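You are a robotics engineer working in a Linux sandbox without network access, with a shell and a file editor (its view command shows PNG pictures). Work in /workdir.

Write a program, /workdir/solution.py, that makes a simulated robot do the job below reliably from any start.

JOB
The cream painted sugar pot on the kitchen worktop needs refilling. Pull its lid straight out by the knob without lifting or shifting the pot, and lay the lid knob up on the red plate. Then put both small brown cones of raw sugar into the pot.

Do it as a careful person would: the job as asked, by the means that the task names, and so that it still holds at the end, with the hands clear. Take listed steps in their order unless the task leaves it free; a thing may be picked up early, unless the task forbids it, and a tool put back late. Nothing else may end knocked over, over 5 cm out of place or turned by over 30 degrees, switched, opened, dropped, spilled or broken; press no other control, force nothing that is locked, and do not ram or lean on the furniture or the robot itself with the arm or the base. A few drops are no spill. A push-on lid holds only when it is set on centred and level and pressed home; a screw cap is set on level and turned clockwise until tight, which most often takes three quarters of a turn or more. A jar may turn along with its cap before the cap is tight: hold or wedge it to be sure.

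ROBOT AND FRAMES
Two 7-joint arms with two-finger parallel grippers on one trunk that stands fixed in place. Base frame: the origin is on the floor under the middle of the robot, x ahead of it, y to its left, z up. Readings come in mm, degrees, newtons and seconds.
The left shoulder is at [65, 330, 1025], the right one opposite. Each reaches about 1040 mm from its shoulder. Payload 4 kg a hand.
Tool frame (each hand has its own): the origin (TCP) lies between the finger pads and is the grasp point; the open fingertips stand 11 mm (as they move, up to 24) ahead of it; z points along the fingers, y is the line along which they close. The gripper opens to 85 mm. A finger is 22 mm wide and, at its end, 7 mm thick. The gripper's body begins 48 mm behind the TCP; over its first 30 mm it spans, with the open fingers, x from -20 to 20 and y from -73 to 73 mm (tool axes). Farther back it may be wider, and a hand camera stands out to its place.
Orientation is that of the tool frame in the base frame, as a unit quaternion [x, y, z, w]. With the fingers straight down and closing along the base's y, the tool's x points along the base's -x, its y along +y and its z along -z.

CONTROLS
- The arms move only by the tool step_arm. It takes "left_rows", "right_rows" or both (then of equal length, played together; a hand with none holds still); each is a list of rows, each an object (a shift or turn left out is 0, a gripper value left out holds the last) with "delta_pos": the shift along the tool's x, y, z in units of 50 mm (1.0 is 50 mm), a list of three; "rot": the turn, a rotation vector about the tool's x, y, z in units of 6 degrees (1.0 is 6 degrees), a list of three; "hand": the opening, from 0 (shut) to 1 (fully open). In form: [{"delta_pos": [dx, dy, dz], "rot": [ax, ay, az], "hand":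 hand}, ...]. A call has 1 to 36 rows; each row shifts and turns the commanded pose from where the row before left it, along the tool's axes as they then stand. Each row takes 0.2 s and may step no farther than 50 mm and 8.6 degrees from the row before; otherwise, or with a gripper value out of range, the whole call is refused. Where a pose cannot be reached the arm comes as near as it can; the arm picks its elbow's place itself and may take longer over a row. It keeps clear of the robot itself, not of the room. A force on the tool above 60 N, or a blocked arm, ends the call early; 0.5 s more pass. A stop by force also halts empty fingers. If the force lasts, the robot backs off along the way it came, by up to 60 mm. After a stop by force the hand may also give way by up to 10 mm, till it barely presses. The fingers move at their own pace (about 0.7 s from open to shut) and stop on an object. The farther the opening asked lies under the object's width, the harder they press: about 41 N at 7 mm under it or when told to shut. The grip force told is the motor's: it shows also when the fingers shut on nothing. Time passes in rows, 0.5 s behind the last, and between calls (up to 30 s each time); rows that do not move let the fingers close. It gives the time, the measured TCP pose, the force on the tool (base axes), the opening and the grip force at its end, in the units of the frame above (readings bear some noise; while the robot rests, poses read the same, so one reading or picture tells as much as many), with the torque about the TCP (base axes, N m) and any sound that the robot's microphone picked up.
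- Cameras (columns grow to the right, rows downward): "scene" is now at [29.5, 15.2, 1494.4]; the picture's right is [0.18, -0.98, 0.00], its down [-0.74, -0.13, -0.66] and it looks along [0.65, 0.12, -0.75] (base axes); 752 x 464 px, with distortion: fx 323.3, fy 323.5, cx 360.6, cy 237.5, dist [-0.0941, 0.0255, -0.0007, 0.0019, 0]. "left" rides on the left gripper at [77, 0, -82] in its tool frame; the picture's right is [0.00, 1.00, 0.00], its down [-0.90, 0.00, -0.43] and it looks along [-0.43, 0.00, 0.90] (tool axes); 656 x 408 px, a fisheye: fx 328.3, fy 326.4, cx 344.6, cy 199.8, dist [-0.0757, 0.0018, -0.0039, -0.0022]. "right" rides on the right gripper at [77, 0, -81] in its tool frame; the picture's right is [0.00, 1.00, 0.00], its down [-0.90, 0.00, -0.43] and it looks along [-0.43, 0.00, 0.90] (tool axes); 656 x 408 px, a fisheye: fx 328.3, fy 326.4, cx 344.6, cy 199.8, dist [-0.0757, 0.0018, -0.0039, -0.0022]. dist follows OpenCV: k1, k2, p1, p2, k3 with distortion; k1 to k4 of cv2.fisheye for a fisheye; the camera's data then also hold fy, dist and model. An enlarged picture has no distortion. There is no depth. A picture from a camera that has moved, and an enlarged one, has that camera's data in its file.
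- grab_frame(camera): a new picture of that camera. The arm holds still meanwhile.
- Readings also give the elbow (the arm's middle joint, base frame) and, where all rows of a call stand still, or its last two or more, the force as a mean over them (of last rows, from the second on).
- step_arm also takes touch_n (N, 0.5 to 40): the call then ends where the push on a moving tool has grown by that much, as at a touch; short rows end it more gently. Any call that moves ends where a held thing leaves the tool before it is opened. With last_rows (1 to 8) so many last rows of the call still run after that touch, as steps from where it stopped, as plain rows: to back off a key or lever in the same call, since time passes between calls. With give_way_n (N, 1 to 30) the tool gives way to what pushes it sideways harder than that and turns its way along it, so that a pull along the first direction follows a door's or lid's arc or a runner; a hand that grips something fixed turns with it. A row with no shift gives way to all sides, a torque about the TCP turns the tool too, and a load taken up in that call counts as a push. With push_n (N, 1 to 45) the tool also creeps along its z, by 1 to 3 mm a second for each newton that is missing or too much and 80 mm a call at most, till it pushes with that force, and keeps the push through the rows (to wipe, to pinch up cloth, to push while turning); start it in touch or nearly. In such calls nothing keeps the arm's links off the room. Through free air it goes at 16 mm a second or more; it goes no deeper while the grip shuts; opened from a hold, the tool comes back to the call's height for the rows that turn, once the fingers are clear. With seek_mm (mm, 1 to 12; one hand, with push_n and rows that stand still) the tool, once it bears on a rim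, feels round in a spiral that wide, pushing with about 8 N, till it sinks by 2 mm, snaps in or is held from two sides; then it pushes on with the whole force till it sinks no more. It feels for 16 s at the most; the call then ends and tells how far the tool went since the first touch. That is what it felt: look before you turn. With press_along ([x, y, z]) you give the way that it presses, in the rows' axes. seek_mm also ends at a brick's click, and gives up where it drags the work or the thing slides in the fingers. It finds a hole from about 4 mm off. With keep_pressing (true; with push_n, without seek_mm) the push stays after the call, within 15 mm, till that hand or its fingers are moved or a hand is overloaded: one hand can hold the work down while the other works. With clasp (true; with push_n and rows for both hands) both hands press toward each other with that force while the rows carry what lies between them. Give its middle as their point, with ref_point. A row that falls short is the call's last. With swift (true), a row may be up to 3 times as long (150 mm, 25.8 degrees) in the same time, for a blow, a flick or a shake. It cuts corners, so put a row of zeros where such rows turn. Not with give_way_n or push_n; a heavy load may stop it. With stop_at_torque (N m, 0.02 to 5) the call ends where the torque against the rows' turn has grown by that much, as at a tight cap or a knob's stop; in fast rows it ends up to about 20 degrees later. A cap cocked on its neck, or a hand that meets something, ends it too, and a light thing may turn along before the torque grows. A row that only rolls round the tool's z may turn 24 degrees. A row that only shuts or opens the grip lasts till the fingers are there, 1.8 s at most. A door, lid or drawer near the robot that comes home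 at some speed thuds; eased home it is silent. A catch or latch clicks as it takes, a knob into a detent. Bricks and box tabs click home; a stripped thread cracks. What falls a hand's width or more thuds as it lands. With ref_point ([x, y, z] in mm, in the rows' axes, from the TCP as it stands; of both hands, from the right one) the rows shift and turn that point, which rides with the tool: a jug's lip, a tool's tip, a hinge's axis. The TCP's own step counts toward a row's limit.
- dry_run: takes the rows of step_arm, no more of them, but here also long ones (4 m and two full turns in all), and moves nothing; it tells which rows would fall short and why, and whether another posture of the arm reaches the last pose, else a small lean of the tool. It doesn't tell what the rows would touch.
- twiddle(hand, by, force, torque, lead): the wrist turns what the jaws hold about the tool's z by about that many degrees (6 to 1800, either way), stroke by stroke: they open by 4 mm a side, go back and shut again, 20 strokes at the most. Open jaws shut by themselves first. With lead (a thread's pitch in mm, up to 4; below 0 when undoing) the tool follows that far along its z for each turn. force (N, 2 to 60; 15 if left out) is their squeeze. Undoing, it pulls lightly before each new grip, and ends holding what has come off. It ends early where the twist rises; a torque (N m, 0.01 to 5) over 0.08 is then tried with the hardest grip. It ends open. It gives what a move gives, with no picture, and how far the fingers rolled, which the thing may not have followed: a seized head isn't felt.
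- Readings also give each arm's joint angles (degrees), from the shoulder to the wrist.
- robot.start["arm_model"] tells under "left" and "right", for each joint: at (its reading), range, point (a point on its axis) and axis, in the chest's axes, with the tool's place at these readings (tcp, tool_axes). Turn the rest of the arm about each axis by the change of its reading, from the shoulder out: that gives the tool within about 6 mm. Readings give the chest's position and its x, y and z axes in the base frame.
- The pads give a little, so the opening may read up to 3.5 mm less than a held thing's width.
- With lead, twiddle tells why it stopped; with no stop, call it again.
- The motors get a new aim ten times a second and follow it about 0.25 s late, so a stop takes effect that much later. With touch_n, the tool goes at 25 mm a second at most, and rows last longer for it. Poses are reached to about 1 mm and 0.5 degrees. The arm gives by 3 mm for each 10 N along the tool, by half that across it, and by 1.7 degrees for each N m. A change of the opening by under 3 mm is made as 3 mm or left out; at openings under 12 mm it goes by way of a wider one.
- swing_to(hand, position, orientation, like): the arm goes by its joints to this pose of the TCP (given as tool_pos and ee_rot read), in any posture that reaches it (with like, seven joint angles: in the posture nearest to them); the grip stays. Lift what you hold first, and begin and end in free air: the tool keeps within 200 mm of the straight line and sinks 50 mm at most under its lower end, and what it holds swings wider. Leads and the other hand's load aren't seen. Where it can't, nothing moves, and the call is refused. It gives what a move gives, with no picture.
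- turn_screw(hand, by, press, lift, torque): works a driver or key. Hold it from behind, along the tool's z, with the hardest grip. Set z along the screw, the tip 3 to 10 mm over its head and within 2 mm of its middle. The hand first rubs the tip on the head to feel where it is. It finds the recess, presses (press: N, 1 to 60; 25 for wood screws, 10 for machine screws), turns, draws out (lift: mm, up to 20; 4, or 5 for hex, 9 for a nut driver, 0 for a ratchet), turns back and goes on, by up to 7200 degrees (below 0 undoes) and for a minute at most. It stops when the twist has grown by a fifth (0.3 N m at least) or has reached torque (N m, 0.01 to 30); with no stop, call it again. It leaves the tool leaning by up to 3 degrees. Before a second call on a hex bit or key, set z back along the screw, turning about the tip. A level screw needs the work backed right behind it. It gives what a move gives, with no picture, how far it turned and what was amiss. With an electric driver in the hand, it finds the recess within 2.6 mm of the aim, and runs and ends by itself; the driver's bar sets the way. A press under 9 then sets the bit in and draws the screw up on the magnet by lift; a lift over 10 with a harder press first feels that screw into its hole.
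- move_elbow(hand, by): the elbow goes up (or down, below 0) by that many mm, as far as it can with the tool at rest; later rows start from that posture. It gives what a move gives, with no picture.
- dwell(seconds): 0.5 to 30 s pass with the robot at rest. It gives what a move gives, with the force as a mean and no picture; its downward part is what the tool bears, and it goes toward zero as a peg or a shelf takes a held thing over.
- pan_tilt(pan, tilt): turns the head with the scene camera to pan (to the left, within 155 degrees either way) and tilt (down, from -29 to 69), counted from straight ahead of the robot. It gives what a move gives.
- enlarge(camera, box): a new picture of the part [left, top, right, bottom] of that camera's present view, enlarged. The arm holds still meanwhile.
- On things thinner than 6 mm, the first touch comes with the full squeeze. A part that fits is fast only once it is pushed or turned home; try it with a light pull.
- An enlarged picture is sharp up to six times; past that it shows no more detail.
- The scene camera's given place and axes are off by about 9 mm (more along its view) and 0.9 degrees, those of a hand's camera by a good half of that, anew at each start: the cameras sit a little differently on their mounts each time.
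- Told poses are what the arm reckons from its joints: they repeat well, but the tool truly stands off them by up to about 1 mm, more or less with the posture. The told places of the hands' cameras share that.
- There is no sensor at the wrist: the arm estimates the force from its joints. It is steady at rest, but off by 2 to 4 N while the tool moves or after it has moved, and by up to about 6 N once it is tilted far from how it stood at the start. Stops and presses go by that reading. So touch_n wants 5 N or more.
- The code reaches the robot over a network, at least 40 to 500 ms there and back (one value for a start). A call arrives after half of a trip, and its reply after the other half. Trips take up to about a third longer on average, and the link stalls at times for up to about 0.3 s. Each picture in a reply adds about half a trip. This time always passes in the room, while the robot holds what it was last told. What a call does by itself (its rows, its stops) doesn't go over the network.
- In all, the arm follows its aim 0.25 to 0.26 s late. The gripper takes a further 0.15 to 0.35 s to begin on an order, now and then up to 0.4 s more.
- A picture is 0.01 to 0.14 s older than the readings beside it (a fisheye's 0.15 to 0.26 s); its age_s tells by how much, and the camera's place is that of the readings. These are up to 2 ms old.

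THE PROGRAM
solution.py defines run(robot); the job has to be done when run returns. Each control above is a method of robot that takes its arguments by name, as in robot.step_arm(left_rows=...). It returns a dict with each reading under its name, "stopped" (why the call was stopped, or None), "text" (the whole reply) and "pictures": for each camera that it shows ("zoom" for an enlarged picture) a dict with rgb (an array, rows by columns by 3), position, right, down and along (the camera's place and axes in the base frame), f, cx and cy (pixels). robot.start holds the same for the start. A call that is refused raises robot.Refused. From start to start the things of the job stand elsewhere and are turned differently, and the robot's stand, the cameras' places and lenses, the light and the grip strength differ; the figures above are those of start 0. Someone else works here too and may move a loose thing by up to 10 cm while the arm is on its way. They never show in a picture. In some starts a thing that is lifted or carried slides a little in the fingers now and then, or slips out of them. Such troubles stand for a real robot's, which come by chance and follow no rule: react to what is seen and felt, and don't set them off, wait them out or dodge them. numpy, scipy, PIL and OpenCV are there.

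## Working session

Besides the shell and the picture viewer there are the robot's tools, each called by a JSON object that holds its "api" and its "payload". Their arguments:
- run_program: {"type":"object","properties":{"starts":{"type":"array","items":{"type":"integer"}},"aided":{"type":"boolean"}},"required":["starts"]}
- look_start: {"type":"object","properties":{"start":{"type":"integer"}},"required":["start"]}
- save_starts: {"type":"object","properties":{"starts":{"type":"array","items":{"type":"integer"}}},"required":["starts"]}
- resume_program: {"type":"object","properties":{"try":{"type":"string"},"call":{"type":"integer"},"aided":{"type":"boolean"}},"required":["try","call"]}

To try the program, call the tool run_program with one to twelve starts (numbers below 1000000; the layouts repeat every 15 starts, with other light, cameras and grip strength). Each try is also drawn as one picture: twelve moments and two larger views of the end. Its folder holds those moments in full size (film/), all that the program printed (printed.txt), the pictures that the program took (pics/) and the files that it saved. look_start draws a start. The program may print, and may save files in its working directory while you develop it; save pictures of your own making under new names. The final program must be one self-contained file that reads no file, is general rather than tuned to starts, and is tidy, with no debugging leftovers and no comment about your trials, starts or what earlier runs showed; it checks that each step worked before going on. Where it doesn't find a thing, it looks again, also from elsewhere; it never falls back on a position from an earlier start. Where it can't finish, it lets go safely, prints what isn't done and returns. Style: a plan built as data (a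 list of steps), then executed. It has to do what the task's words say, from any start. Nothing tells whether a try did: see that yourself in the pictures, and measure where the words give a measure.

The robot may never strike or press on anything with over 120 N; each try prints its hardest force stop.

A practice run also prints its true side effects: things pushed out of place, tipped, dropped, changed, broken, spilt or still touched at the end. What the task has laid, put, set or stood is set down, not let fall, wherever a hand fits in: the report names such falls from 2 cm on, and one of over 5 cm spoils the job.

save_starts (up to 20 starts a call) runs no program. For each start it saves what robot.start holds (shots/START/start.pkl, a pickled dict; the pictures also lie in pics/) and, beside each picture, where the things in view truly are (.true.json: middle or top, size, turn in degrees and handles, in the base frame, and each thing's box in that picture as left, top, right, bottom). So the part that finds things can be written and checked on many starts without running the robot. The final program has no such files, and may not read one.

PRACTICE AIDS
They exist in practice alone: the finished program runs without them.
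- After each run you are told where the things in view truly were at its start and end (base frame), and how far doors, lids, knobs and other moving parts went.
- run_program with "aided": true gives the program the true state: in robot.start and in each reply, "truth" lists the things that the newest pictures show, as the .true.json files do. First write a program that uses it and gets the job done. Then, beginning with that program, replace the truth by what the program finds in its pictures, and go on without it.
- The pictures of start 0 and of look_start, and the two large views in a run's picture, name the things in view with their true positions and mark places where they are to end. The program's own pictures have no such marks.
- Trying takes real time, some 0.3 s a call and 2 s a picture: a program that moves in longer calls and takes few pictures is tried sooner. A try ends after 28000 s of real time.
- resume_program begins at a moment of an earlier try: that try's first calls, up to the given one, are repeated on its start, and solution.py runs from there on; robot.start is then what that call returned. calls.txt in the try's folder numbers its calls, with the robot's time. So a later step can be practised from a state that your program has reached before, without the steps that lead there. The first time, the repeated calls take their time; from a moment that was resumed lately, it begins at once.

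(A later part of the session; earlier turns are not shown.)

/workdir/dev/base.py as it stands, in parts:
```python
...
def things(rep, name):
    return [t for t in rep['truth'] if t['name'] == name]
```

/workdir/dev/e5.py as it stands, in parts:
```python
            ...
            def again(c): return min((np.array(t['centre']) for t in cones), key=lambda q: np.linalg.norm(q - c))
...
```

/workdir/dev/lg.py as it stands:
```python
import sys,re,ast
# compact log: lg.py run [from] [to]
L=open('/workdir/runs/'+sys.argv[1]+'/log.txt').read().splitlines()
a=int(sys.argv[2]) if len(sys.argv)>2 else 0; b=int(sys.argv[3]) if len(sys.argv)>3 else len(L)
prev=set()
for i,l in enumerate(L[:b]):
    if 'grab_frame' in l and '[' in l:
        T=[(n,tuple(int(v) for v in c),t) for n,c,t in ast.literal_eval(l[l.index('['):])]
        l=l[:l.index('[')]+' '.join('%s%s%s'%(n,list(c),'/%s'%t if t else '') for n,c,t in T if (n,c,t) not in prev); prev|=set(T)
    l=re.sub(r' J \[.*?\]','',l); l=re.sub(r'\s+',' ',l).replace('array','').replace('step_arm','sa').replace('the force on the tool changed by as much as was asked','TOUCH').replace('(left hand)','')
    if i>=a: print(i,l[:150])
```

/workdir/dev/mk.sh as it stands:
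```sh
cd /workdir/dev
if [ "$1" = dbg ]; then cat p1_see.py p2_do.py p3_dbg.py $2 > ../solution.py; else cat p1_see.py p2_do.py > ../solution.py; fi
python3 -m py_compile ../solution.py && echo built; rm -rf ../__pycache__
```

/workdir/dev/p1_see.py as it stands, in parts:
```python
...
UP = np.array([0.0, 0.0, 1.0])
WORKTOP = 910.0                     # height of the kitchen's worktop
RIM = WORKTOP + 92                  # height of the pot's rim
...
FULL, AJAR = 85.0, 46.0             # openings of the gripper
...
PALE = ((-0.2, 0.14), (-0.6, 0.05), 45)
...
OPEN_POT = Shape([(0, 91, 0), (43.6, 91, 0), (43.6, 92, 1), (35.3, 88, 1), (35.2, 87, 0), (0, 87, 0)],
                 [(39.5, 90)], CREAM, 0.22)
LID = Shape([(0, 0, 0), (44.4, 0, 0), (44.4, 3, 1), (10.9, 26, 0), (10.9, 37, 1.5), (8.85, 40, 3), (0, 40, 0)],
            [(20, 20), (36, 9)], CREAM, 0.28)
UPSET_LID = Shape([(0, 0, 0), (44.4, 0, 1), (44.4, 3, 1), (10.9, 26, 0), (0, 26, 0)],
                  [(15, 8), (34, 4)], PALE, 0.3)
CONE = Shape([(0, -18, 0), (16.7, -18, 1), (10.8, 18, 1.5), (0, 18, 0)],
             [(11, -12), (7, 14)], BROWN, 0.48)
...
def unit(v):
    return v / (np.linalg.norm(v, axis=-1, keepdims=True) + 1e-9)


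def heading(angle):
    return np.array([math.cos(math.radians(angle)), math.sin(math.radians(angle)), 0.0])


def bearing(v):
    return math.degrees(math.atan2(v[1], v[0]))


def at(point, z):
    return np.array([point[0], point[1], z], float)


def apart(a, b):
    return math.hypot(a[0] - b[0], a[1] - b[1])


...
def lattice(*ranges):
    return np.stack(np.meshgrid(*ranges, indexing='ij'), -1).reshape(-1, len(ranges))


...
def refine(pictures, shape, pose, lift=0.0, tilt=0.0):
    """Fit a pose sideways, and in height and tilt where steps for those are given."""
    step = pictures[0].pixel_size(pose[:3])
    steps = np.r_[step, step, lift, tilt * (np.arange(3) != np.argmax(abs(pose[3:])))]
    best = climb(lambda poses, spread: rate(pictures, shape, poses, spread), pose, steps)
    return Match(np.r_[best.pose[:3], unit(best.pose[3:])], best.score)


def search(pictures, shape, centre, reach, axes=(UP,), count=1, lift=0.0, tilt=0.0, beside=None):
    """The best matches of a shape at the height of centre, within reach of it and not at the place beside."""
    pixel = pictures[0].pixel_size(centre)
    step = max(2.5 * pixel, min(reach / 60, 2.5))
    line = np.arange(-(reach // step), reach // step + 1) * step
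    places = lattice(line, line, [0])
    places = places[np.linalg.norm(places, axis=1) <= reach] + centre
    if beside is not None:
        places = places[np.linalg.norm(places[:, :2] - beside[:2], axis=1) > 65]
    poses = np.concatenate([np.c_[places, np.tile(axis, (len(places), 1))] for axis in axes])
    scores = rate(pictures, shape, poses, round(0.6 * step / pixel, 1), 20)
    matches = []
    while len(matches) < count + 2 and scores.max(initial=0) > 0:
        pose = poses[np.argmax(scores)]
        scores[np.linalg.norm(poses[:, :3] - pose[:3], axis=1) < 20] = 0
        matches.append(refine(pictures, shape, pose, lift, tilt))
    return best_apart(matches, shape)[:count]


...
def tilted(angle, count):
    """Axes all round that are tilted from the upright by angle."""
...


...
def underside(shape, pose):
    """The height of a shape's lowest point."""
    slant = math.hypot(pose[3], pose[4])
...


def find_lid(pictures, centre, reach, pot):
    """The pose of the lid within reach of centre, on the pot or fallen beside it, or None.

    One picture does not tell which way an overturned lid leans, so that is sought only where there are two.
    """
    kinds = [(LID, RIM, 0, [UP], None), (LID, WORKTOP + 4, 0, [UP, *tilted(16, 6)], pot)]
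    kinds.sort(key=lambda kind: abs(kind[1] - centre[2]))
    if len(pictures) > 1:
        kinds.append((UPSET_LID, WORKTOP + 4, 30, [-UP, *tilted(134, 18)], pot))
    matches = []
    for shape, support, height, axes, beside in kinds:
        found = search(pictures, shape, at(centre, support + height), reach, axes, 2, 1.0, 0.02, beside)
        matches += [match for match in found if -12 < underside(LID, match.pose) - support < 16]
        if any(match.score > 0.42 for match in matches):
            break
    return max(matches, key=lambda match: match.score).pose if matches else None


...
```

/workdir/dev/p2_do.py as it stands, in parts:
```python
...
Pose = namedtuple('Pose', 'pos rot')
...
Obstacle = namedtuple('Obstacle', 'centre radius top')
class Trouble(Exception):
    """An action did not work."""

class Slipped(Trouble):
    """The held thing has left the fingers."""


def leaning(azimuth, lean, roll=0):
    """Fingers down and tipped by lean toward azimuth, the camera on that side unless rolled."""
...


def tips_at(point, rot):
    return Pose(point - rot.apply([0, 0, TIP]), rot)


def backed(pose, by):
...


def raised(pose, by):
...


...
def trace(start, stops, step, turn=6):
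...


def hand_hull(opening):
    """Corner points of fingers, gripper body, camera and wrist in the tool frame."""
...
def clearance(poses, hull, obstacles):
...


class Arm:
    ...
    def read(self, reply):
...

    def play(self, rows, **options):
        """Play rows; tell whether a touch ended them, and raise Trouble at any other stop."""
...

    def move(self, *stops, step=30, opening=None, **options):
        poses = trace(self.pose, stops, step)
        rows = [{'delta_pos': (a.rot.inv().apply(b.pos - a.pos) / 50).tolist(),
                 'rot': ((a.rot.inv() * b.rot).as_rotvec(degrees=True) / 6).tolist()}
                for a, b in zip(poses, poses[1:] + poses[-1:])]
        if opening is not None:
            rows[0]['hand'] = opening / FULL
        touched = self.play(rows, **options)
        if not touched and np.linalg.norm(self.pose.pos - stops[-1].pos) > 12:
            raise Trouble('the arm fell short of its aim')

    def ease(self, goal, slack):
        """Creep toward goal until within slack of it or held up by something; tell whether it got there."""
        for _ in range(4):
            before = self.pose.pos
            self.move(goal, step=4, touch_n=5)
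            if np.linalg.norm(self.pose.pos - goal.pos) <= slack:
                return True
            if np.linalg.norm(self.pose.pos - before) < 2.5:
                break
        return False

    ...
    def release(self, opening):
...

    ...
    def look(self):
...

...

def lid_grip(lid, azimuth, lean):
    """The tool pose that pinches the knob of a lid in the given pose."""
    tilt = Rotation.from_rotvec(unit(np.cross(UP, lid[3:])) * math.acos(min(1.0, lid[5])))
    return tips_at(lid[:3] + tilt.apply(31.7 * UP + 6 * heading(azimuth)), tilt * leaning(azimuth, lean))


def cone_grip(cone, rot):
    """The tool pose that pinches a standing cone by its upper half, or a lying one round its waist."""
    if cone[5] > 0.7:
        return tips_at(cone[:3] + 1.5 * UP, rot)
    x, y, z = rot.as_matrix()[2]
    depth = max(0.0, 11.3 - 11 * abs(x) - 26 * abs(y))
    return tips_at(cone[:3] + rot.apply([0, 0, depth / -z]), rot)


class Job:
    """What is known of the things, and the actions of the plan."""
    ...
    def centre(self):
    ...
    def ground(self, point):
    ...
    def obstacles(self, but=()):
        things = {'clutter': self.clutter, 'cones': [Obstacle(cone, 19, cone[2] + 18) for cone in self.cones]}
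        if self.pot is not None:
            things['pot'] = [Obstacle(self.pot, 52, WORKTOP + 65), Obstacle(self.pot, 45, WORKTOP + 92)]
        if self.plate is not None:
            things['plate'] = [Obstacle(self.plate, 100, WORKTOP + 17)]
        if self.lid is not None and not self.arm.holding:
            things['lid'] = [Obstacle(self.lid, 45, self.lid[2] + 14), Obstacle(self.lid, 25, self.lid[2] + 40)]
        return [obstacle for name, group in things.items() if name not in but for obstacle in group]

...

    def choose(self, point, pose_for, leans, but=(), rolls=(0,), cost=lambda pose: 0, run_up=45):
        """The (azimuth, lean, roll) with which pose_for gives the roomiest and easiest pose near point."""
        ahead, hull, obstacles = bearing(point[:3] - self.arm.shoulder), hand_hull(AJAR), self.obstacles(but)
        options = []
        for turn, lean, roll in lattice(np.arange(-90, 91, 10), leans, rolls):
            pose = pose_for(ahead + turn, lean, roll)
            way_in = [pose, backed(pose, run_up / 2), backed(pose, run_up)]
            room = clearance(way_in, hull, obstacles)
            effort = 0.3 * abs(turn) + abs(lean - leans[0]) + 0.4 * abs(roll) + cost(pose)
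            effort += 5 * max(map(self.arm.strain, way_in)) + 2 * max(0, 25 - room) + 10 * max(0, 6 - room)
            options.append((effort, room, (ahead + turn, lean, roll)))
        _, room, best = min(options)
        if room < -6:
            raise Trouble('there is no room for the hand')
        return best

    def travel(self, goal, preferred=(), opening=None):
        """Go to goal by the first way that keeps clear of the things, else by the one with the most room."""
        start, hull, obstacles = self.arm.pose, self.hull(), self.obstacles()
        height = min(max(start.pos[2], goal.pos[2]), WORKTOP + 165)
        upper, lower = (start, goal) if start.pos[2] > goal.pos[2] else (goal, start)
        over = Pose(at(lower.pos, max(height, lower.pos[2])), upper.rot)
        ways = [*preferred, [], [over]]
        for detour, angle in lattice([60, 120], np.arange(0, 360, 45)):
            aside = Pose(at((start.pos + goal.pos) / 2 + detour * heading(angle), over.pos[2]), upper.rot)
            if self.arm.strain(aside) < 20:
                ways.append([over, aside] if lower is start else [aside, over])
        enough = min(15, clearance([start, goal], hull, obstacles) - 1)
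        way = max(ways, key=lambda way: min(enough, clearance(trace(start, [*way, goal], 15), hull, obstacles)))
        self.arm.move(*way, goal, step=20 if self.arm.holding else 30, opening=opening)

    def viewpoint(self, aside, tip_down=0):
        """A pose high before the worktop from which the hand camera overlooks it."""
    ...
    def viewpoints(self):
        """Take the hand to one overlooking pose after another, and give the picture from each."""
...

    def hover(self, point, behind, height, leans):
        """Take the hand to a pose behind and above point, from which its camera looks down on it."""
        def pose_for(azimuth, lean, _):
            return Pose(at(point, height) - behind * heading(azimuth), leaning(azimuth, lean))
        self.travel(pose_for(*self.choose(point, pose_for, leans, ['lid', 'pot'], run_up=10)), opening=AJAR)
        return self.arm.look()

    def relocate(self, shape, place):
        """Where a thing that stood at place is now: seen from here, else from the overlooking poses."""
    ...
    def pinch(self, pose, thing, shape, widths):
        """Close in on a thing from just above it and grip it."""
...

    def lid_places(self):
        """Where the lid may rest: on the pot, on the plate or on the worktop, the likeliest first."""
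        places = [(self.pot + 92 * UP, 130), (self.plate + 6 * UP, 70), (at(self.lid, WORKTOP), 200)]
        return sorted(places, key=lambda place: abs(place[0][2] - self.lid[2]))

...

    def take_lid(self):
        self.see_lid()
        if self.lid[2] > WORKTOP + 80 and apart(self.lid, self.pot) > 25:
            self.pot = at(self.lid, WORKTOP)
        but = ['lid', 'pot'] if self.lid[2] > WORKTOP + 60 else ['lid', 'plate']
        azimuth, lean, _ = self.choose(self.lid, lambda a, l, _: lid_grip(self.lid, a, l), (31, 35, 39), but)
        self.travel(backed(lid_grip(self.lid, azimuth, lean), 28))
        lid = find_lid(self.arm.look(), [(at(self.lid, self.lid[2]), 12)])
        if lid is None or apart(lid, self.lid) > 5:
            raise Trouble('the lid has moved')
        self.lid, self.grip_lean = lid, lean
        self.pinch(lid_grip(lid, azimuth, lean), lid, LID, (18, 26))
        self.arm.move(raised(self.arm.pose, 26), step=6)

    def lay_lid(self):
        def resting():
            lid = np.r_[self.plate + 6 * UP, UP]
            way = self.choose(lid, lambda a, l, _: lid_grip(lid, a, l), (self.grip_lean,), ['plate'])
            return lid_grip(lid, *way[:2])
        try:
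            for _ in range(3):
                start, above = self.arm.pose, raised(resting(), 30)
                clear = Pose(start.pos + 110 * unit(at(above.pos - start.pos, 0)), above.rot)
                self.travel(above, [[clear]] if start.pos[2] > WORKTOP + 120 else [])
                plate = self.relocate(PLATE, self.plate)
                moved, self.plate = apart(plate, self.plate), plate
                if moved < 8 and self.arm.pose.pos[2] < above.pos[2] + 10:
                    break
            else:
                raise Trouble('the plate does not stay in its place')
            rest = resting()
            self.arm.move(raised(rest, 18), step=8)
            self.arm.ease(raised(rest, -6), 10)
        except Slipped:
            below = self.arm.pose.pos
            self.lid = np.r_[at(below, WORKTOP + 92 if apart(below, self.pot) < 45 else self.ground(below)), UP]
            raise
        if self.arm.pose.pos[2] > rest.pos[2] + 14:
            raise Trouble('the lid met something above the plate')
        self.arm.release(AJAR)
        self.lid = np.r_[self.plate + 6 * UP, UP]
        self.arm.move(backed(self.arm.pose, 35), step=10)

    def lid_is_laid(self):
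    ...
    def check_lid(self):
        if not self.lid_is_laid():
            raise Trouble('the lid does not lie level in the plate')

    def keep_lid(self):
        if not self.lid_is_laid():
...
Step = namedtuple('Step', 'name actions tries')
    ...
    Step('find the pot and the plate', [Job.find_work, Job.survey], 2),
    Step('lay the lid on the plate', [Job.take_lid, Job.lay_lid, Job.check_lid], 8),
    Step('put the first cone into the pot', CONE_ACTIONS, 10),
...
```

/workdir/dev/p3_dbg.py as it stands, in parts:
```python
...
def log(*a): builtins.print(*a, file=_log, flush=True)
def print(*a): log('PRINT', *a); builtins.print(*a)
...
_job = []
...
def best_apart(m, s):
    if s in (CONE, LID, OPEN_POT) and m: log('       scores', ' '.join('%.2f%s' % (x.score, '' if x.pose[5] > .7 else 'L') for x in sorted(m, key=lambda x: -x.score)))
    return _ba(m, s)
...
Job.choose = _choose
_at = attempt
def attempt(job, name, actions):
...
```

```bash
cd /workdir/dev; python3 - <<'E'
s=open('p1_see.py').read()
s=s.replace('''lift=0.0, tilt=0.0, beside=None):
    """The best matches of a shape at the height of centre, within reach of it and not at the place beside."""''','''lift=0.0, tilt=0.0, taken=()):
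    """The best matches of a shape at the height of centre, within reach of it and off the places taken."""''')
s=s.replace('''    if beside is not None:
        places = places[np.linalg.norm(places[:, :2] - beside[:2], axis=1) > 65]
''','''    for place in taken:
        places = places[np.linalg.norm(places[:, :2] - place[:2], axis=1) > 65]
''')
s=s.replace('''def find_lid(pictures, centre, reach, pot):
    """The pose of the lid within reach of centre, on the pot or fallen beside it, or None.''','''def find_lid(pictures, centre, reach, taken):
    """The pose of the lid within reach of centre, on the pot or low down and off the places taken, or None.''')
s=s.replace("(LID, RIM, 0, [UP], None), (LID, WORKTOP + 4, 0, [UP, *tilted(16, 6)], pot)]","(LID, RIM, 0, [UP], ()), (LID, WORKTOP + 4, 0, [UP, *tilted(16, 6)], taken)]")
s=s.replace("[-UP, *tilted(134, 18)], pot))","[-UP, *tilted(134, 18)], taken))")
s=s.replace("axes, beside in kinds","axes, skipped in kinds").replace("2, 1.0, 0.02, beside)","2, 1.0, 0.02, skipped)")
s=s.replace("[(15, 8), (34, 4)], PALE, 0.3)","[(15, 8), (34, 4)], PALE, 0.36)")
open('p1_see.py','w').write(s)

s=open('p2_do.py').read()
# ---- arm
a=s.index("    def move(self, *stops"); b=s.index("    def ease(self")
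s=s[:a]+'''    def rows(self, stops, step):
        """The rows that lead through the stops, and one more in which the arm comes to rest."""
        poses = trace(self.pose, stops, step)
        return [{'delta_pos': (a.rot.inv().apply(b.pos - a.pos) / 50).tolist(),
                 'rot': ((a.rot.inv() * b.rot).as_rotvec(degrees=True) / 6).tolist()}
                for a, b in zip(poses, poses[1:] + poses[-1:])]

    def reaches(self, stops):
        rows = self.rows(stops, 30)
        return len(rows) > 36 or 'fall short' not in self.robot.dry_run(**{self.side + '_rows': rows})['text']

    def move(self, *stops, step=30, opening=None, **options):
        rows = self.rows(stops, step)
        if opening is not None:
            rows[0]['hand'] = opening / FULL
        touched = self.play(rows, **options)
        if not touched and np.linalg.norm(self.pose.pos - stops[-1].pos) > 12:
            raise Trouble('the arm fell short of its aim')

'''+s[b:]
s=s.replace('''def tips_at(point, rot):''','''def squared(azimuth, lean, jaws):
    """Fingers down and tipped by lean toward azimuth, closing as nearly along jaws as that allows."""
    z = leaning(azimuth, lean).apply(UP)
    y = unit(jaws - (jaws @ z) * z)
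    return Rotation.from_matrix(np.c_[np.cross(y, z), y, z])


def tips_at(point, rot):''')
s=s.replace('''class Slipped(Trouble):''','''class NoRoom(Trouble):
    """The hand cannot get at a thing."""


class Slipped(Trouble):''')
s=s.replace('''def cone_grip(cone, rot):''','''def rim_grip(lid, azimuth, lean, side):
    """The tool pose that pinches an overturned lid by its rim, with the knob on that side of the tool's y."""
    axis, rot = lid[3:], squared(azimuth, lean, side * lid[3:])
    fingers = rot.apply(UP)
    return tips_at(lid[:3] + 29 * unit((fingers @ axis) * axis - fingers) + 5 * axis, rot)


def cone_grip(cone, rot):''')
# ---- choose
a=s.index("    def choose(self"); b=s.index("    def travel(self")
s=s[:a]+'''    def choose(self, point, pose_for, leans, but=(), rolls=(0,), cost=lambda pose: 0, run_up=45):
        """The (azimuth, lean, roll) with which pose_for gives the roomiest and easiest pose near point."""
        ahead, hull, obstacles = bearing(point[:3] - self.arm.shoulder), hand_hull(AJAR), self.obstacles(but)
        options = []
        for turn, lean, roll in lattice(np.arange(-90, 91, 10), leans, rolls):
            pose = pose_for(ahead + turn, lean, roll)
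            way_in = [backed(pose, run_up), backed(pose, run_up / 2), pose]
            room, strain = clearance(way_in, hull, obstacles), max(map(self.arm.strain, way_in))
            effort = 0.3 * abs(turn) + abs(lean - leans[0]) + 0.4 * abs(roll) + cost(pose)
            effort += 5 * strain + 2 * max(0, 25 - room) + 10 * max(0, 6 - room)
            if room > -6 and effort < 600:
                options.append((effort, (ahead + turn, lean, roll), way_in))
        if not options:
            raise NoRoom('there is no room for the hand')
        options.sort(key=lambda option: option[0])
        refused = []
        for _, way, way_in in options:
            if len(refused) < 6 and all((rot.inv() * way_in[0].rot).magnitude() > 0.3 for rot in refused):
                if self.arm.reaches(way_in):
                    return way
                refused.append(way_in[0].rot)
        return options[0][1]

'''+s[b:]
s=s.replace('''            things['lid'] = [Obstacle(self.lid, 45, self.lid[2] + 14), Obstacle(self.lid, 25, self.lid[2] + 40)]''',
'''            rim = self.lid[2] + 14 + 26 * math.hypot(self.lid[3], self.lid[4])
            things['lid'] = [Obstacle(self.lid, 45, rim), Obstacle(self.lid, 25, self.lid[2] + 40)]''')
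s=s.replace("Obstacle(self.pot, 45, WORKTOP + 92)","Obstacle(self.pot, 45, RIM)")
s=s.replace('''    def hover(self, point, behind, height, leans):
        """Take the hand to a pose behind and above point, from which its camera looks down on it."""
        def pose_for(azimuth, lean, _):
            return Pose(at(point, height) - behind * heading(azimuth), leaning(azimuth, lean))
''','''    def hover(self, point, behind, height, leans, aside=0):
        """Take the hand to a pose behind and above point, from which its camera looks down on it."""
        def pose_for(azimuth, lean, _):
            place = at(point, height) - behind * heading(azimuth) + aside * heading(azimuth + 90)
            return Pose(place, leaning(azimuth, lean))
''')
# ---- lid
a=s.index("    def lid_places(self):"); b=s.index("    def take_lid(self):")
s=s[:a]+'''    def match_lid(self, pictures, centre, reach):
        """The lid's pose in the pictures, or None; a level lid is fitted at the height of what bears it."""
        lid = find_lid(pictures, centre, reach, [self.pot] + [thing.centre for thing in self.clutter])
        if lid is None or lid[5] < math.cos(math.radians(4)):
            return lid
        support = RIM if lid[2] > WORKTOP + 50 else self.ground(lid)
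        if abs(lid[2] - support) > 8:
            return lid
        eye = pictures[0].eye
        resting = eye + (lid[:3] - eye) * (support - eye[2]) / (lid[2] - eye[2])
        return refine(pictures, LID, np.r_[resting, UP]).pose

    def spot_lid(self):
        """Look for the lid all over the worktop, in pairs of overlooking pictures."""
        before = None
        for picture in self.viewpoints():
            lid = None if before is None else self.match_lid([before, picture], self.centre(), 380)
            if lid is not None:
                return lid
            before = picture
        raise Trouble('the lid is nowhere to be seen')

    def see_lid(self):
        """Find the lid from close by, looking for it from farther off where it is not there."""
        for _ in range(4):
            height = max(self.lid[2] + 78, WORKTOP + 150) if knob_up(self.lid) else WORKTOP + 165
            pictures = [self.hover(self.lid, 65, height, (32, 36, 40), aside)
                        for aside in ((0,) if knob_up(self.lid) else (50, -50))]
            lid = self.match_lid(pictures, self.lid[:3], 140)
            moved = math.inf if lid is None else apart(lid, self.lid)
            self.lid = self.spot_lid() if lid is None else lid
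            if moved < 30:
                return pictures[-1]
        raise Trouble('the lid does not stay in its place')

    def tip_lid(self):
        """Push an overturned lid over its knob, so that its raised edge comes to the near side."""
        origin, axis = self.lid[:3], self.lid[3:]
        ahead = unit(at(axis, 0) + 0.1 * unit(at(origin - self.arm.shoulder, 0)))
        pivot = origin + 40 * axis - 8.85 * unit(np.cross(np.cross(axis, ahead + UP), axis))

        def stroke(azimuth, lean, _):
            rot = squared(azimuth, lean, np.cross(ahead, UP))
            return [tips_at(pivot + along * ahead + up * UP, rot) for along, up in ((-18, 70), (46, 47), (66, 30))]
        way = self.choose(origin, lambda *way: stroke(*way)[-1], (32, 26, 38), ['lid', 'plate'],
                          cost=lambda pose: 150 * (0.6 - pose.rot.apply(UP) @ ahead))
        start, *ends = stroke(*way)
        self.travel(backed(start, 25), opening=30)
        for pose in (start, *ends):
            if not self.arm.ease(pose, 3):
                break
        self.lid = np.r_[origin + 58 * ahead, axis * [-1, -1, 1]]
        self.arm.move(backed(self.arm.pose, 70), step=12)

    def turn_lid(self):
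        """Take an overturned lid by its raised rim, roll it over and lay it in the plate, far edge first."""
        lid, hull = self.lid, hand_hull(AJAR)

        def awkward(pose):
            camera, _, fingers = pose.rot.as_matrix().T
            misfit = abs(fingers @ lid[3:])
            if misfit > 0.36 or (pose.pos + pose.rot.apply(hull))[:, 2].min() < WORKTOP + 20:
                return math.inf
            return 150 * misfit + 30 * (1 - camera @ leaning(bearing(lid[:3] - self.arm.shoulder), 45).apply([1, 0, 0]))
        way = self.choose(lid, lambda *way: rim_grip(lid, *way), (44, 28, 36, 52, 60), ['lid'], (1, -1), awkward)
        pose, side = rim_grip(lid, *way), way[2]
        self.travel(backed(pose, 45), [[raised(backed(pose, 45), 70)]], opening=AJAR)
        self.pinch(pose, lid, LID, (7, 26))
        self.arm.move(raised(pose, 30), step=6)

        def laying(azimuth, lean, _):
            rot = squared(azimuth, lean, side * UP)
            far_edge = self.plate + 6 * UP + 44 * heading(azimuth)
            return tips_at(far_edge + rot.apply([0, 5 * side, -74]), rot)
        ahead = bearing(self.plate - self.arm.shoulder)
        upright = tips_at(self.plate + 125 * UP - 30 * heading(ahead), leaning(ahead, 42))
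        self.travel(upright, [[Pose(at(pose.pos, upright.pos[2]), pose.rot)]])
        rest = laying(*self.choose(self.plate, laying, (52, 47), ['plate']))
        self.travel(raised(rest, 22), [[raised(rest, 55)]])
        self.arm.ease(raised(rest, -12), 1)
        self.arm.release(AJAR)
        self.lid = np.r_[self.plate + 6 * UP, UP]
        self.arm.move(backed(self.arm.pose, 35), step=5)
        self.arm.move(raised(backed(self.arm.pose, 10), 70))

    def right_lid(self):
        """Bring a lid that has fallen on its head knob up again."""
        for _ in range(6):
            if knob_up(self.lid):
                return
            try:
                self.turn_lid()
            except NoRoom:
                if self.arm.holding:
                    raise
                self.tip_lid()
            self.see_lid()
        raise Trouble('the lid still lies on its head')

'''+s[b:]
s=s.replace('''    def take_lid(self):
        self.see_lid()
''','''    def take_lid(self):
''')
s=s.replace("lid = find_lid(self.arm.look(), [(at(self.lid, self.lid[2]), 12)])","lid = self.match_lid([self.arm.look()], self.lid[:3], 14)")
s=s.replace("WORKTOP + 92 if apart(below","RIM if apart(below")
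s=s.replace('''        if not self.lid_is_laid():
            self.take_lid()
''','''        if not self.lid_is_laid():
            self.right_lid()
            self.take_lid()
''')
s=s.replace("[Job.take_lid, Job.lay_lid, Job.check_lid], 8)","[Job.see_lid, Job.right_lid, Job.take_lid, Job.lay_lid, Job.check_lid], 8)")
s=s.replace('''def lid_grip(lid''','''def knob_up(lid):
    return lid[5] > 0.5


def lid_grip(lid''',1)
open('p2_do.py','w').write(s)
s=open('p3_dbg.py').read()
s=s.replace("""            else:
                T =""","""            elif n == 'dry_run':
                if 'fall short' in r['text']: log('   dry', r['text'][25:140])
            else:
                T =""")
s=s.replace("if s in (CONE, LID, OPEN_POT) and m:","if s in (CONE, LID, UPSET_LID) and m:")
open('p3_dbg.py','w').write(s)
E
cat > x4.py <<'E'

def _setup(job):
    job.arm = job.arms['left']; _job[:] = [job]
    T = {t['name']: t for t in job.robot.start['truth']}
    job.plate = at(T['stall plate']['centre'], WORKTOP)
def _guess(job):
    job.lid = np.r_[at((job.pot + job.plate) / 2, WORKTOP), UP]
_survey = Job.survey
def _resurvey(job):
    global SHUT_POT
    keep, SHUT_POT = SHUT_POT, OPEN_POT
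    try: _survey(job)
    finally: SHUT_POT = keep
    job.pot = job.relocate(OPEN_POT, job.pot)
PLAN = [Step('setup', [_setup, _resurvey, _guess], 1), PLAN[1]._replace(tries=3)]
E
sh mk.sh dbg x4.py; for s in 30 32 36 39 42; do tail -4 ../runs/012_start$s/calls.txt | tr '\n' ';'; echo; done
```

```text
built
24 44.3 s step_arm;25 44.4 s grab_frame;26 47.0 s step_arm;27 47.1 s grab_frame;
38 69.7 s step_arm;39 69.8 s grab_frame;40 72.7 s step_arm;41 72.8 s grab_frame;
38 74.5 s step_arm;39 74.8 s grab_frame;40 78.1 s step_arm;41 78.5 s grab_frame;
24 50.9 s step_arm;25 51.2 s grab_frame;26 54.6 s step_arm;27 54.9 s grab_frame;
24 44.8 s step_arm;25 44.9 s grab_frame;26 46.9 s step_arm;27 47.0 s grab_frame;
```

{"api": "resume_program", "payload": {"try": "012_start39", "call": 27, "aided": true}}

```text
start 39: the program ran to its end; ended at 152 s after 51 calls; force stops 0; side effects: none; picture: runs/015_start39/film.png
truly, at the start (base frame, mm): sugar pot lid middle [781.0, 452.0, 1022.0], turned 144.0 degrees; stall plate middle [745.0, 182.0, 918.0], turned 40.0 degrees; small cone of raw sugar middle [692.0, 356.0, 928.0], turned -144.0 degrees; painted sugar pot middle [781.0, 452.0, 956.0], turned 144.0 degrees; small cone of raw sugar middle [602.0, 477.0, 928.0], turned -150.0 degrees; back right burner knob middle [265.0, 463.0, 845.0], turned to -0.0 degrees (shut 0.0, open 160.0); front right burner knob middle [194.0, 534.0, 845.0], turned to 0.0 degrees (shut 0.0, open 160.0)
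truly, at the end (base frame, mm): sugar pot lid middle [744.0, 181.0, 936.0], turned -171.0 degrees; stall plate middle [745.0, 182.0, 918.0], turned 40.0 degrees; small cone of raw sugar middle [692.0, 356.0, 928.0], turned -144.0 degrees; painted sugar pot middle [781.0, 466.0, 956.0], turned 139.0 degrees; small cone of raw sugar middle [602.0, 477.0, 928.0], turned -150.0 degrees; hand gel pump middle [808.0, 554.0, 1172.0], slid to -0.0 (shut 0.0, open 14.0); hand gel bottle middle [820.0, 565.0, 1020.0], turned -45.0 degrees; jar of mayonnaise middle [304.0, -502.0, 845.0], turned -115.0 degrees; tub lid middle [657.0, 614.0, 1066.0], turned -135.0 degrees; storage tub middle [657.0, 614.0, 985.0], turned -135.0 degrees
truly, parts that move: back right burner knob turns from 0 (shut) to 160 (open) degrees: -0 at the start, -0 to -0 on the way, -0 at the end; front right burner knob turns from 0 (shut) to 160 (open) degrees: 0 at the start, 0 to 0 on the way, 0 at the end; hand gel pump slides from 0 (shut) to 14 (open) mm: -0 at the start, -0 to -0 on the way, -0 at the end
Done: the lid lies on the plate and both cones are in the pot.
```

{"api": "resume_program", "payload": {"try": "012_start30", "call": 27, "aided": true}}

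```text
start 30: the program ran to its end; ended at 162 s after 63 calls; force stops 0; side effects: none; picture: runs/016_start30/film.png
truly, at the start (base frame, mm): sugar pot lid middle [744.0, 433.0, 1022.0], turned 115.0 degrees; stall plate middle [773.0, 221.0, 918.0], turned -135.0 degrees; small cone of raw sugar middle [678.0, 337.0, 928.0], turned -68.0 degrees; painted sugar pot middle [744.0, 433.0, 956.0], turned 115.0 degrees; small cone of raw sugar middle [515.0, 285.0, 928.0], turned 165.0 degrees; tub lid middle [653.0, 610.0, 1066.0], turned -135.0 degrees; back right burner knob middle [265.0, 463.0, 845.0], turned to -0.0 degrees (shut 0.0, open 160.0); storage tub middle [653.0, 610.0, 985.0], turned -135.0 degrees; front right burner knob middle [194.0, 534.0, 845.0], turned to 0.0 degrees (shut 0.0, open 160.0); hand gel pump middle [804.0, 549.0, 1172.0], slid to -0.0 (shut 0.0, open 14.0)
truly, at the end (base frame, mm): sugar pot lid middle [773.0, 208.0, 936.0], turned 128.0 degrees; stall plate middle [776.0, 205.0, 918.0], turned -127.0 degrees; small cone of raw sugar middle [678.0, 337.0, 928.0], turned -68.0 degrees; painted sugar pot middle [744.0, 433.0, 956.0], turned 114.0 degrees; small cone of raw sugar middle [515.0, 285.0, 928.0], turned 165.0 degrees; hand gel pump middle [804.0, 549.0, 1172.0], slid to -0.0 (shut 0.0, open 14.0); hand gel bottle middle [815.0, 561.0, 1020.0], turned -45.0 degrees; tub lid middle [653.0, 610.0, 1066.0], turned -135.0 degrees; storage tub middle [653.0, 610.0, 985.0], turned -135.0 degrees; jar of mayonnaise middle [304.0, -502.0, 845.0], turned -115.0 degrees; sponge middle [1040.0, 446.0, 926.0]; cup of ground coffee middle [971.0, 547.0, 950.0], turned -135.0 degrees
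truly, parts that move: back right burner knob turns from 0 (shut) to 160 (open) degrees: -0 at the start, -0 to -0 on the way, -0 at the end; front right burner knob turns from 0 (shut) to 160 (open) degrees: 0 at the start, 0 to 0 on the way, 0 at the end; hand gel pump slides from 0 (shut) to 14 (open) mm: -0 at the start, -0 to -0 on the way, -0 at the end
Done: the lid lies on the plate and both cones are in the pot.
```

```bash
cd /workdir; python3 dev/lg.py 015_start39 | sed -n '/== see_lid/,/== take_lid/p' | cut -c1-135; echo; python3 dev/lg.py 016_start30 | sed -n '/== right_lid/,/== take_lid/p' | grep -v scores | cut -c1-135
```

```text
14 == see_lid
15  choose [ 0. 32. 0.]
16  sa 12 t 65.7 pos [696.4, 319.4, 1059.4] F [0.8, 1.7, -0.9] w 46.4 g 0.0 
17  grab_frame 3 
18  scores 0.14 0.14 0.11 0.11
19  scores 0.25 0.22 0.11 0.07
20  find_lid -> None 1.3s
21  sa 10 t 70.3 pos [473.5, 391.6, 1189.0] F [1.9, -1.1, -2.6] w 85.1 g 0.0 
22  grab_frame 4 
23  sa 6 t 72.7 pos [471.4, 252.8, 1186.7] F [0.5, 2.3, -1.1] w 85.1 g 0.0 
24  grab_frame 5 
25  scores 0.33 0.24 0.18 0.17
26  scores 0.31 0.16 0.14 0.12
27  scores 0.57L 0.57L 0.27L 0.26L
28  find_lid -> [774.8 382.9 944.2 -0.1 -0.7 -0.7] 10.1s
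29  choose [ 0. 36. 0.]
30  sa 12 t 86.7 pos [706.7, 428.3, 1074.8] F [1.2, 0.1, -1.4] w 46.4 g 0.0 
31  grab_frame 6 
32  choose [ 0. 36. 0.]
33  sa 5 t 89.3 pos [714.2, 327.3, 1075.1] F [1.1, 1.4, -0.4] w 46.4 g 0.2 
34  grab_frame 7 
35  scores 0.17 0.14 0.09 0.08
36  scores 0.23 0.11 0.08 0.08
37  scores 0.49L 0.28L 0.17L 0.14L
38  find_lid -> [777.1 383.7 946. -0.2 -0.7 -0.7] 6.3s
39 == right_lid
40  choose [70. 44. 1.]
41  sa 13 t 99.8 pos [757.7, 314.6, 1013.2] F [1.0, -1.6, -0.5] w 46.4 g 0.1 
42  sa 13 t 103.2 pos [765.8, 345.2, 981.0] F [1.4, -3.1, -1.5] w 46.4 g 0.1 
43  sa 1 t 104.8 pos [766.4, 345.1, 980.4] F [0.7, -4.0, -1.5] w 11.2 g 30.7 
44  sa 7 t 107.0 pos [765.5, 344.2, 1010.9] F [1.4, -3.8, -2.5] w 11.2 g 30.8 
45  sa 14 t 110.6 pos [695.6, 195.8, 1052.7] F [0.2, 2.5, -2.8] w 10.8 g 30.7 
46  choose [ 0. 52. 0.]
47  sa 19 t 115.5 pos [712.1, 191.3, 1001.7] F [0.0, -1.0, -0.2] w 10.4 g 30.7 
48  sa 10 t 117.6 pos [711.6, 191.7, 988.2] F [0.8, -0.1, -0.1] w 10.4 g 31.0 stopped in row 6 : TOUCH; the commanded pose now lies on 
49  sa 6 t 118.9 pos [711.7, 191.6, 987.9] F [1.3, 0.3, -0.8] w 10.4 g 30.5 stopped in row 3 : TOUCH; the commanded pose now lies on th
50  sa 1 t 120.5 pos [711.2, 191.2, 987.9] F [1.7, 0.8, -0.5] w 46.4 g 0.7 
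51  sa 9 t 123.0 pos [684.5, 197.3, 1009.6] F [1.8, -0.3, -0.5] w 46.4 g 0.1 
52  sa 4 t 124.7 pos [676.8, 198.9, 1085.7] F [1.0, 1.6, -1.8] w 46.4 g 0.1 
53  choose [ 0. 32. 0.]
54  sa 17 t 129.1 pos [677.5, 198.9, 1059.4] F [1.0, 0.4, 0.9] w 46.4 g 0.0 
55  grab_frame 8 lid[752, 183, 936] pot[781, 466, 956]
56  scores 0.45 0.17 0.16 0.15
57  find_lid -> [751.9 184.8 918. 0. 0. 1. ] 1.1s
58 == take_lid

39 == right_lid
40  choose [30. 38. 0.]
41  sa 5 t 90.9 pos [708.3, 311.2, 1017.2] F [0.6, 3.6, -0.3] w 30.4 g 0.1 
42  sa 8 t 93.1 pos [721.5, 317.7, 997.2] F [1.5, 2.4, 0.1] w 30.4 g 0.1 
43  sa 19 t 97.5 pos [786.4, 316.2, 974.1] F [1.9, 1.9, 0.4] w 30.4 g 0.1 
44  sa 8 t 99.6 pos [806.1, 315.0, 957.0] F [1.2, 3.0, 0.2] w 30.4 g 0.0 
45  sa 7 t 101.6 pos [767.5, 293.6, 1013.2] F [3.2, 3.6, -1.0] w 30.4 g 0.2 
46  choose [ 0. 36. 0.]
47  sa 5 t 103.3 pos [724.7, 374.5, 1074.6] F [1.8, 0.4, -1.9] w 46.4 g 0.1 
48  grab_frame 8 lid[780, 327, 930]/134
49  choose [ 0. 36. 0.]
50  sa 5 t 105.1 pos [723.1, 273.9, 1074.8] F [2.1, 2.9, -1.8] w 46.4 g 0.0 
51  grab_frame 9 
55  find_lid -> [795.1 328.1 942. -0.7 -0. -0.7] 7.0s
56  choose [-20. 44. 1.]
57  sa 20 t 116.9 pos [727.4, 351.6, 1008.8] F [1.5, 1.8, -1.4] w 46.4 g 0.1 
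58  sa 13 t 120.0 pos [755.7, 340.7, 976.3] F [0.1, 2.3, -1.4] w 46.4 g 0.1 
59  sa 1 t 121.6 pos [756.0, 341.5, 975.3] F [1.3, 2.1, -1.8] w 11.6 g 43.0 
60  sa 7 t 123.5 pos [755.8, 339.6, 1006.3] F [2.2, 1.7, -2.8] w 11.6 g 42.7 
61  sa 18 t 127.7 pos [725.9, 214.6, 1053.2] F [3.9, 3.1, -2.1] w 11.6 g 42.7 
62  choose [ 0. 52. 0.]
63  sa 19 t 132.2 pos [741.7, 212.7, 1001.8] F [2.3, 0.7, -2.0] w 11.6 g 43.2 
64  sa 10 t 134.2 pos [742.1, 212.1, 985.2] F [1.2, 1.7, -0.7] w 11.6 g 42.5 stopped in row 7 : TOUCH; the commanded pose now lies on t
65  sa 6 t 135.3 pos [741.8, 212.1, 985.1] F [1.6, 2.3, -0.4] w 11.6 g 43.0 stopped in row 3 : TOUCH; the commanded pose now lies on th
66  sa 1 t 136.5 pos [741.9, 212.0, 985.1] F [0.8, 2.8, -1.7] w 46.0 g 0.2 
67  sa 9 t 138.8 pos [714.8, 216.1, 1006.7] F [2.5, 1.9, -2.8] w 46.0 g 0.1 
68  sa 4 t 140.2 pos [707.0, 217.8, 1082.9] F [3.1, 2.0, -2.5] w 46.0 g 0.2 
69  choose [ 0. 32. 0.]
70  sa 17 t 144.3 pos [707.2, 217.5, 1060.1] F [0.9, 3.0, -1.1] w 46.0 g 0.0 
71  grab_frame 10 lid[777, 205, 936] plate[775, 205, 918]
73  find_lid -> [776.7 206.7 909.5 0. -0. 1. ] 1.1s
74 == take_lid
```

```bash
cd /workdir/dev; python3 - <<'E'
s=open('p2_do.py').read()
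s=s.replace("        self.arm.move(raised(pose, 30), step=6)\n\n        def laying","        self.arm.move(backed(pose, 45), step=6)\n\n        def laying")
s=s.replace("self.travel(upright, [[Pose(at(pose.pos, upright.pos[2]), pose.rot)]])","self.travel(upright, [[Pose(at(self.arm.pose.pos, upright.pos[2]), pose.rot)]])")
s=s.replace("""        if abs(lid[2] - support) > 8:
            return lid
""","")
open('p2_do.py','w').write(s)
s=open('p1_see.py').read()
s=s.replace("if -12 < underside(LID, match.pose) - support < 16]","if abs(underside(LID, match.pose) - support) < 16]")
open('p1_see.py','w').write(s)
E
cat > x5.py <<'E'

_rng = np.random.default_rng()
def _state(job, tag):
    job.travel(job.viewpoint(0), opening=FULL)
    r = job.robot.grab_frame(camera='left')
    log(tag, [(t['name'].split()[-1], [int(v) for v in t['centre']], t.get('tilt')) for t in r['truth'] if 'sugar' in t['name'] or 'plate' in t['name']])
def _drop(job):
    arm = job.arm
    lid = np.r_[job.pot + 92 * UP, UP]
    top = raised(lid_grip(lid, bearing(job.pot - arm.shoulder), job.grip_lean), 26)
    if np.linalg.norm(arm.pose.pos - top.pos) > 10:
        job.travel(top, [[Pose(at(arm.pose.pos, top.pos[2]), top.rot)]])
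    start = arm.pose
    rest = lid_grip(np.r_[job.plate + 6 * UP, UP], bearing(job.plate - arm.shoulder), job.grip_lean)
    above = raised(rest, 30)
    clear = Pose(start.pos + 110 * unit(at(above.pos - start.pos, 0)), above.rot)
    n = int(_rng.choice([1, 2, 2, 3, 3, 3, 4, 5]))
    rows = arm.rows([clear, above], 20)[:n + 3]
    rows[n]['hand'] = 32 / 85
    arm.holding = False
    arm.play(rows)
    job.lid = np.r_[at(arm.pose.pos, WORKTOP), UP]
    arm.move(backed(arm.pose, 40))
    _state(job, 'DROP %d' % n)
_cycle = Step('cycle', [Job.see_lid, Job.right_lid, Job.take_lid, _drop], 4)
PLAN = [PLAN[0]] + [_cycle] * 4 + [PLAN[1], Step('end', [lambda job: _state(job, 'END')], 1)]
E
sh mk.sh dbg x5.py
cat > sm.py <<'E'
import sys,glob,re
for d in sorted(glob.glob('/workdir/runs/'+sys.argv[1]+'_*')):
    print(d.split('/')[-1])
    L=open(d+'/log.txt').read().splitlines()
    for i,l in enumerate(L):
        if l.startswith(('DROP','END')):
            T=eval(l[l.index('['):]); print('  ',l[:l.index('[')],' '.join('%s%s%s'%(n,c[:2] if n!='lid' else c,'/%d'%t if t else '') for n,c,t in sorted(T,key=lambda t:t[0])).replace(', ',','))
        elif l.startswith(('PRINT','Trace','   dry','CPU')) and 'Done' not in l: print('     ',i,l[:110])
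        elif l.startswith('ACT'): print('     ',i,l)
E
python3 - <<'E'
s=open('/workdir/dev/p3_dbg.py').read()
s=s.replace("_at = attempt","""def _act(name):
    f = getattr(Job, name)
    def g(self):
        if name == 'turn_lid': log('ACT lid w %.0f tilt %.0f' % ((bearing(self.lid[3:]) - bearing(self.lid[:3] - self.arm.shoulder) + 180) % 360 - 180, math.degrees(math.acos(self.lid[5]))))
        else: log('ACT', name)
        return f(self)
    setattr(Job, name, g)
for _n in ('turn_lid', 'tip_lid'): _act(_n)
_at = attempt""")
open('/workdir/dev/p3_dbg.py','w').write(s)
E
sh mk.sh dbg x5.py
```

```text
built
built
```

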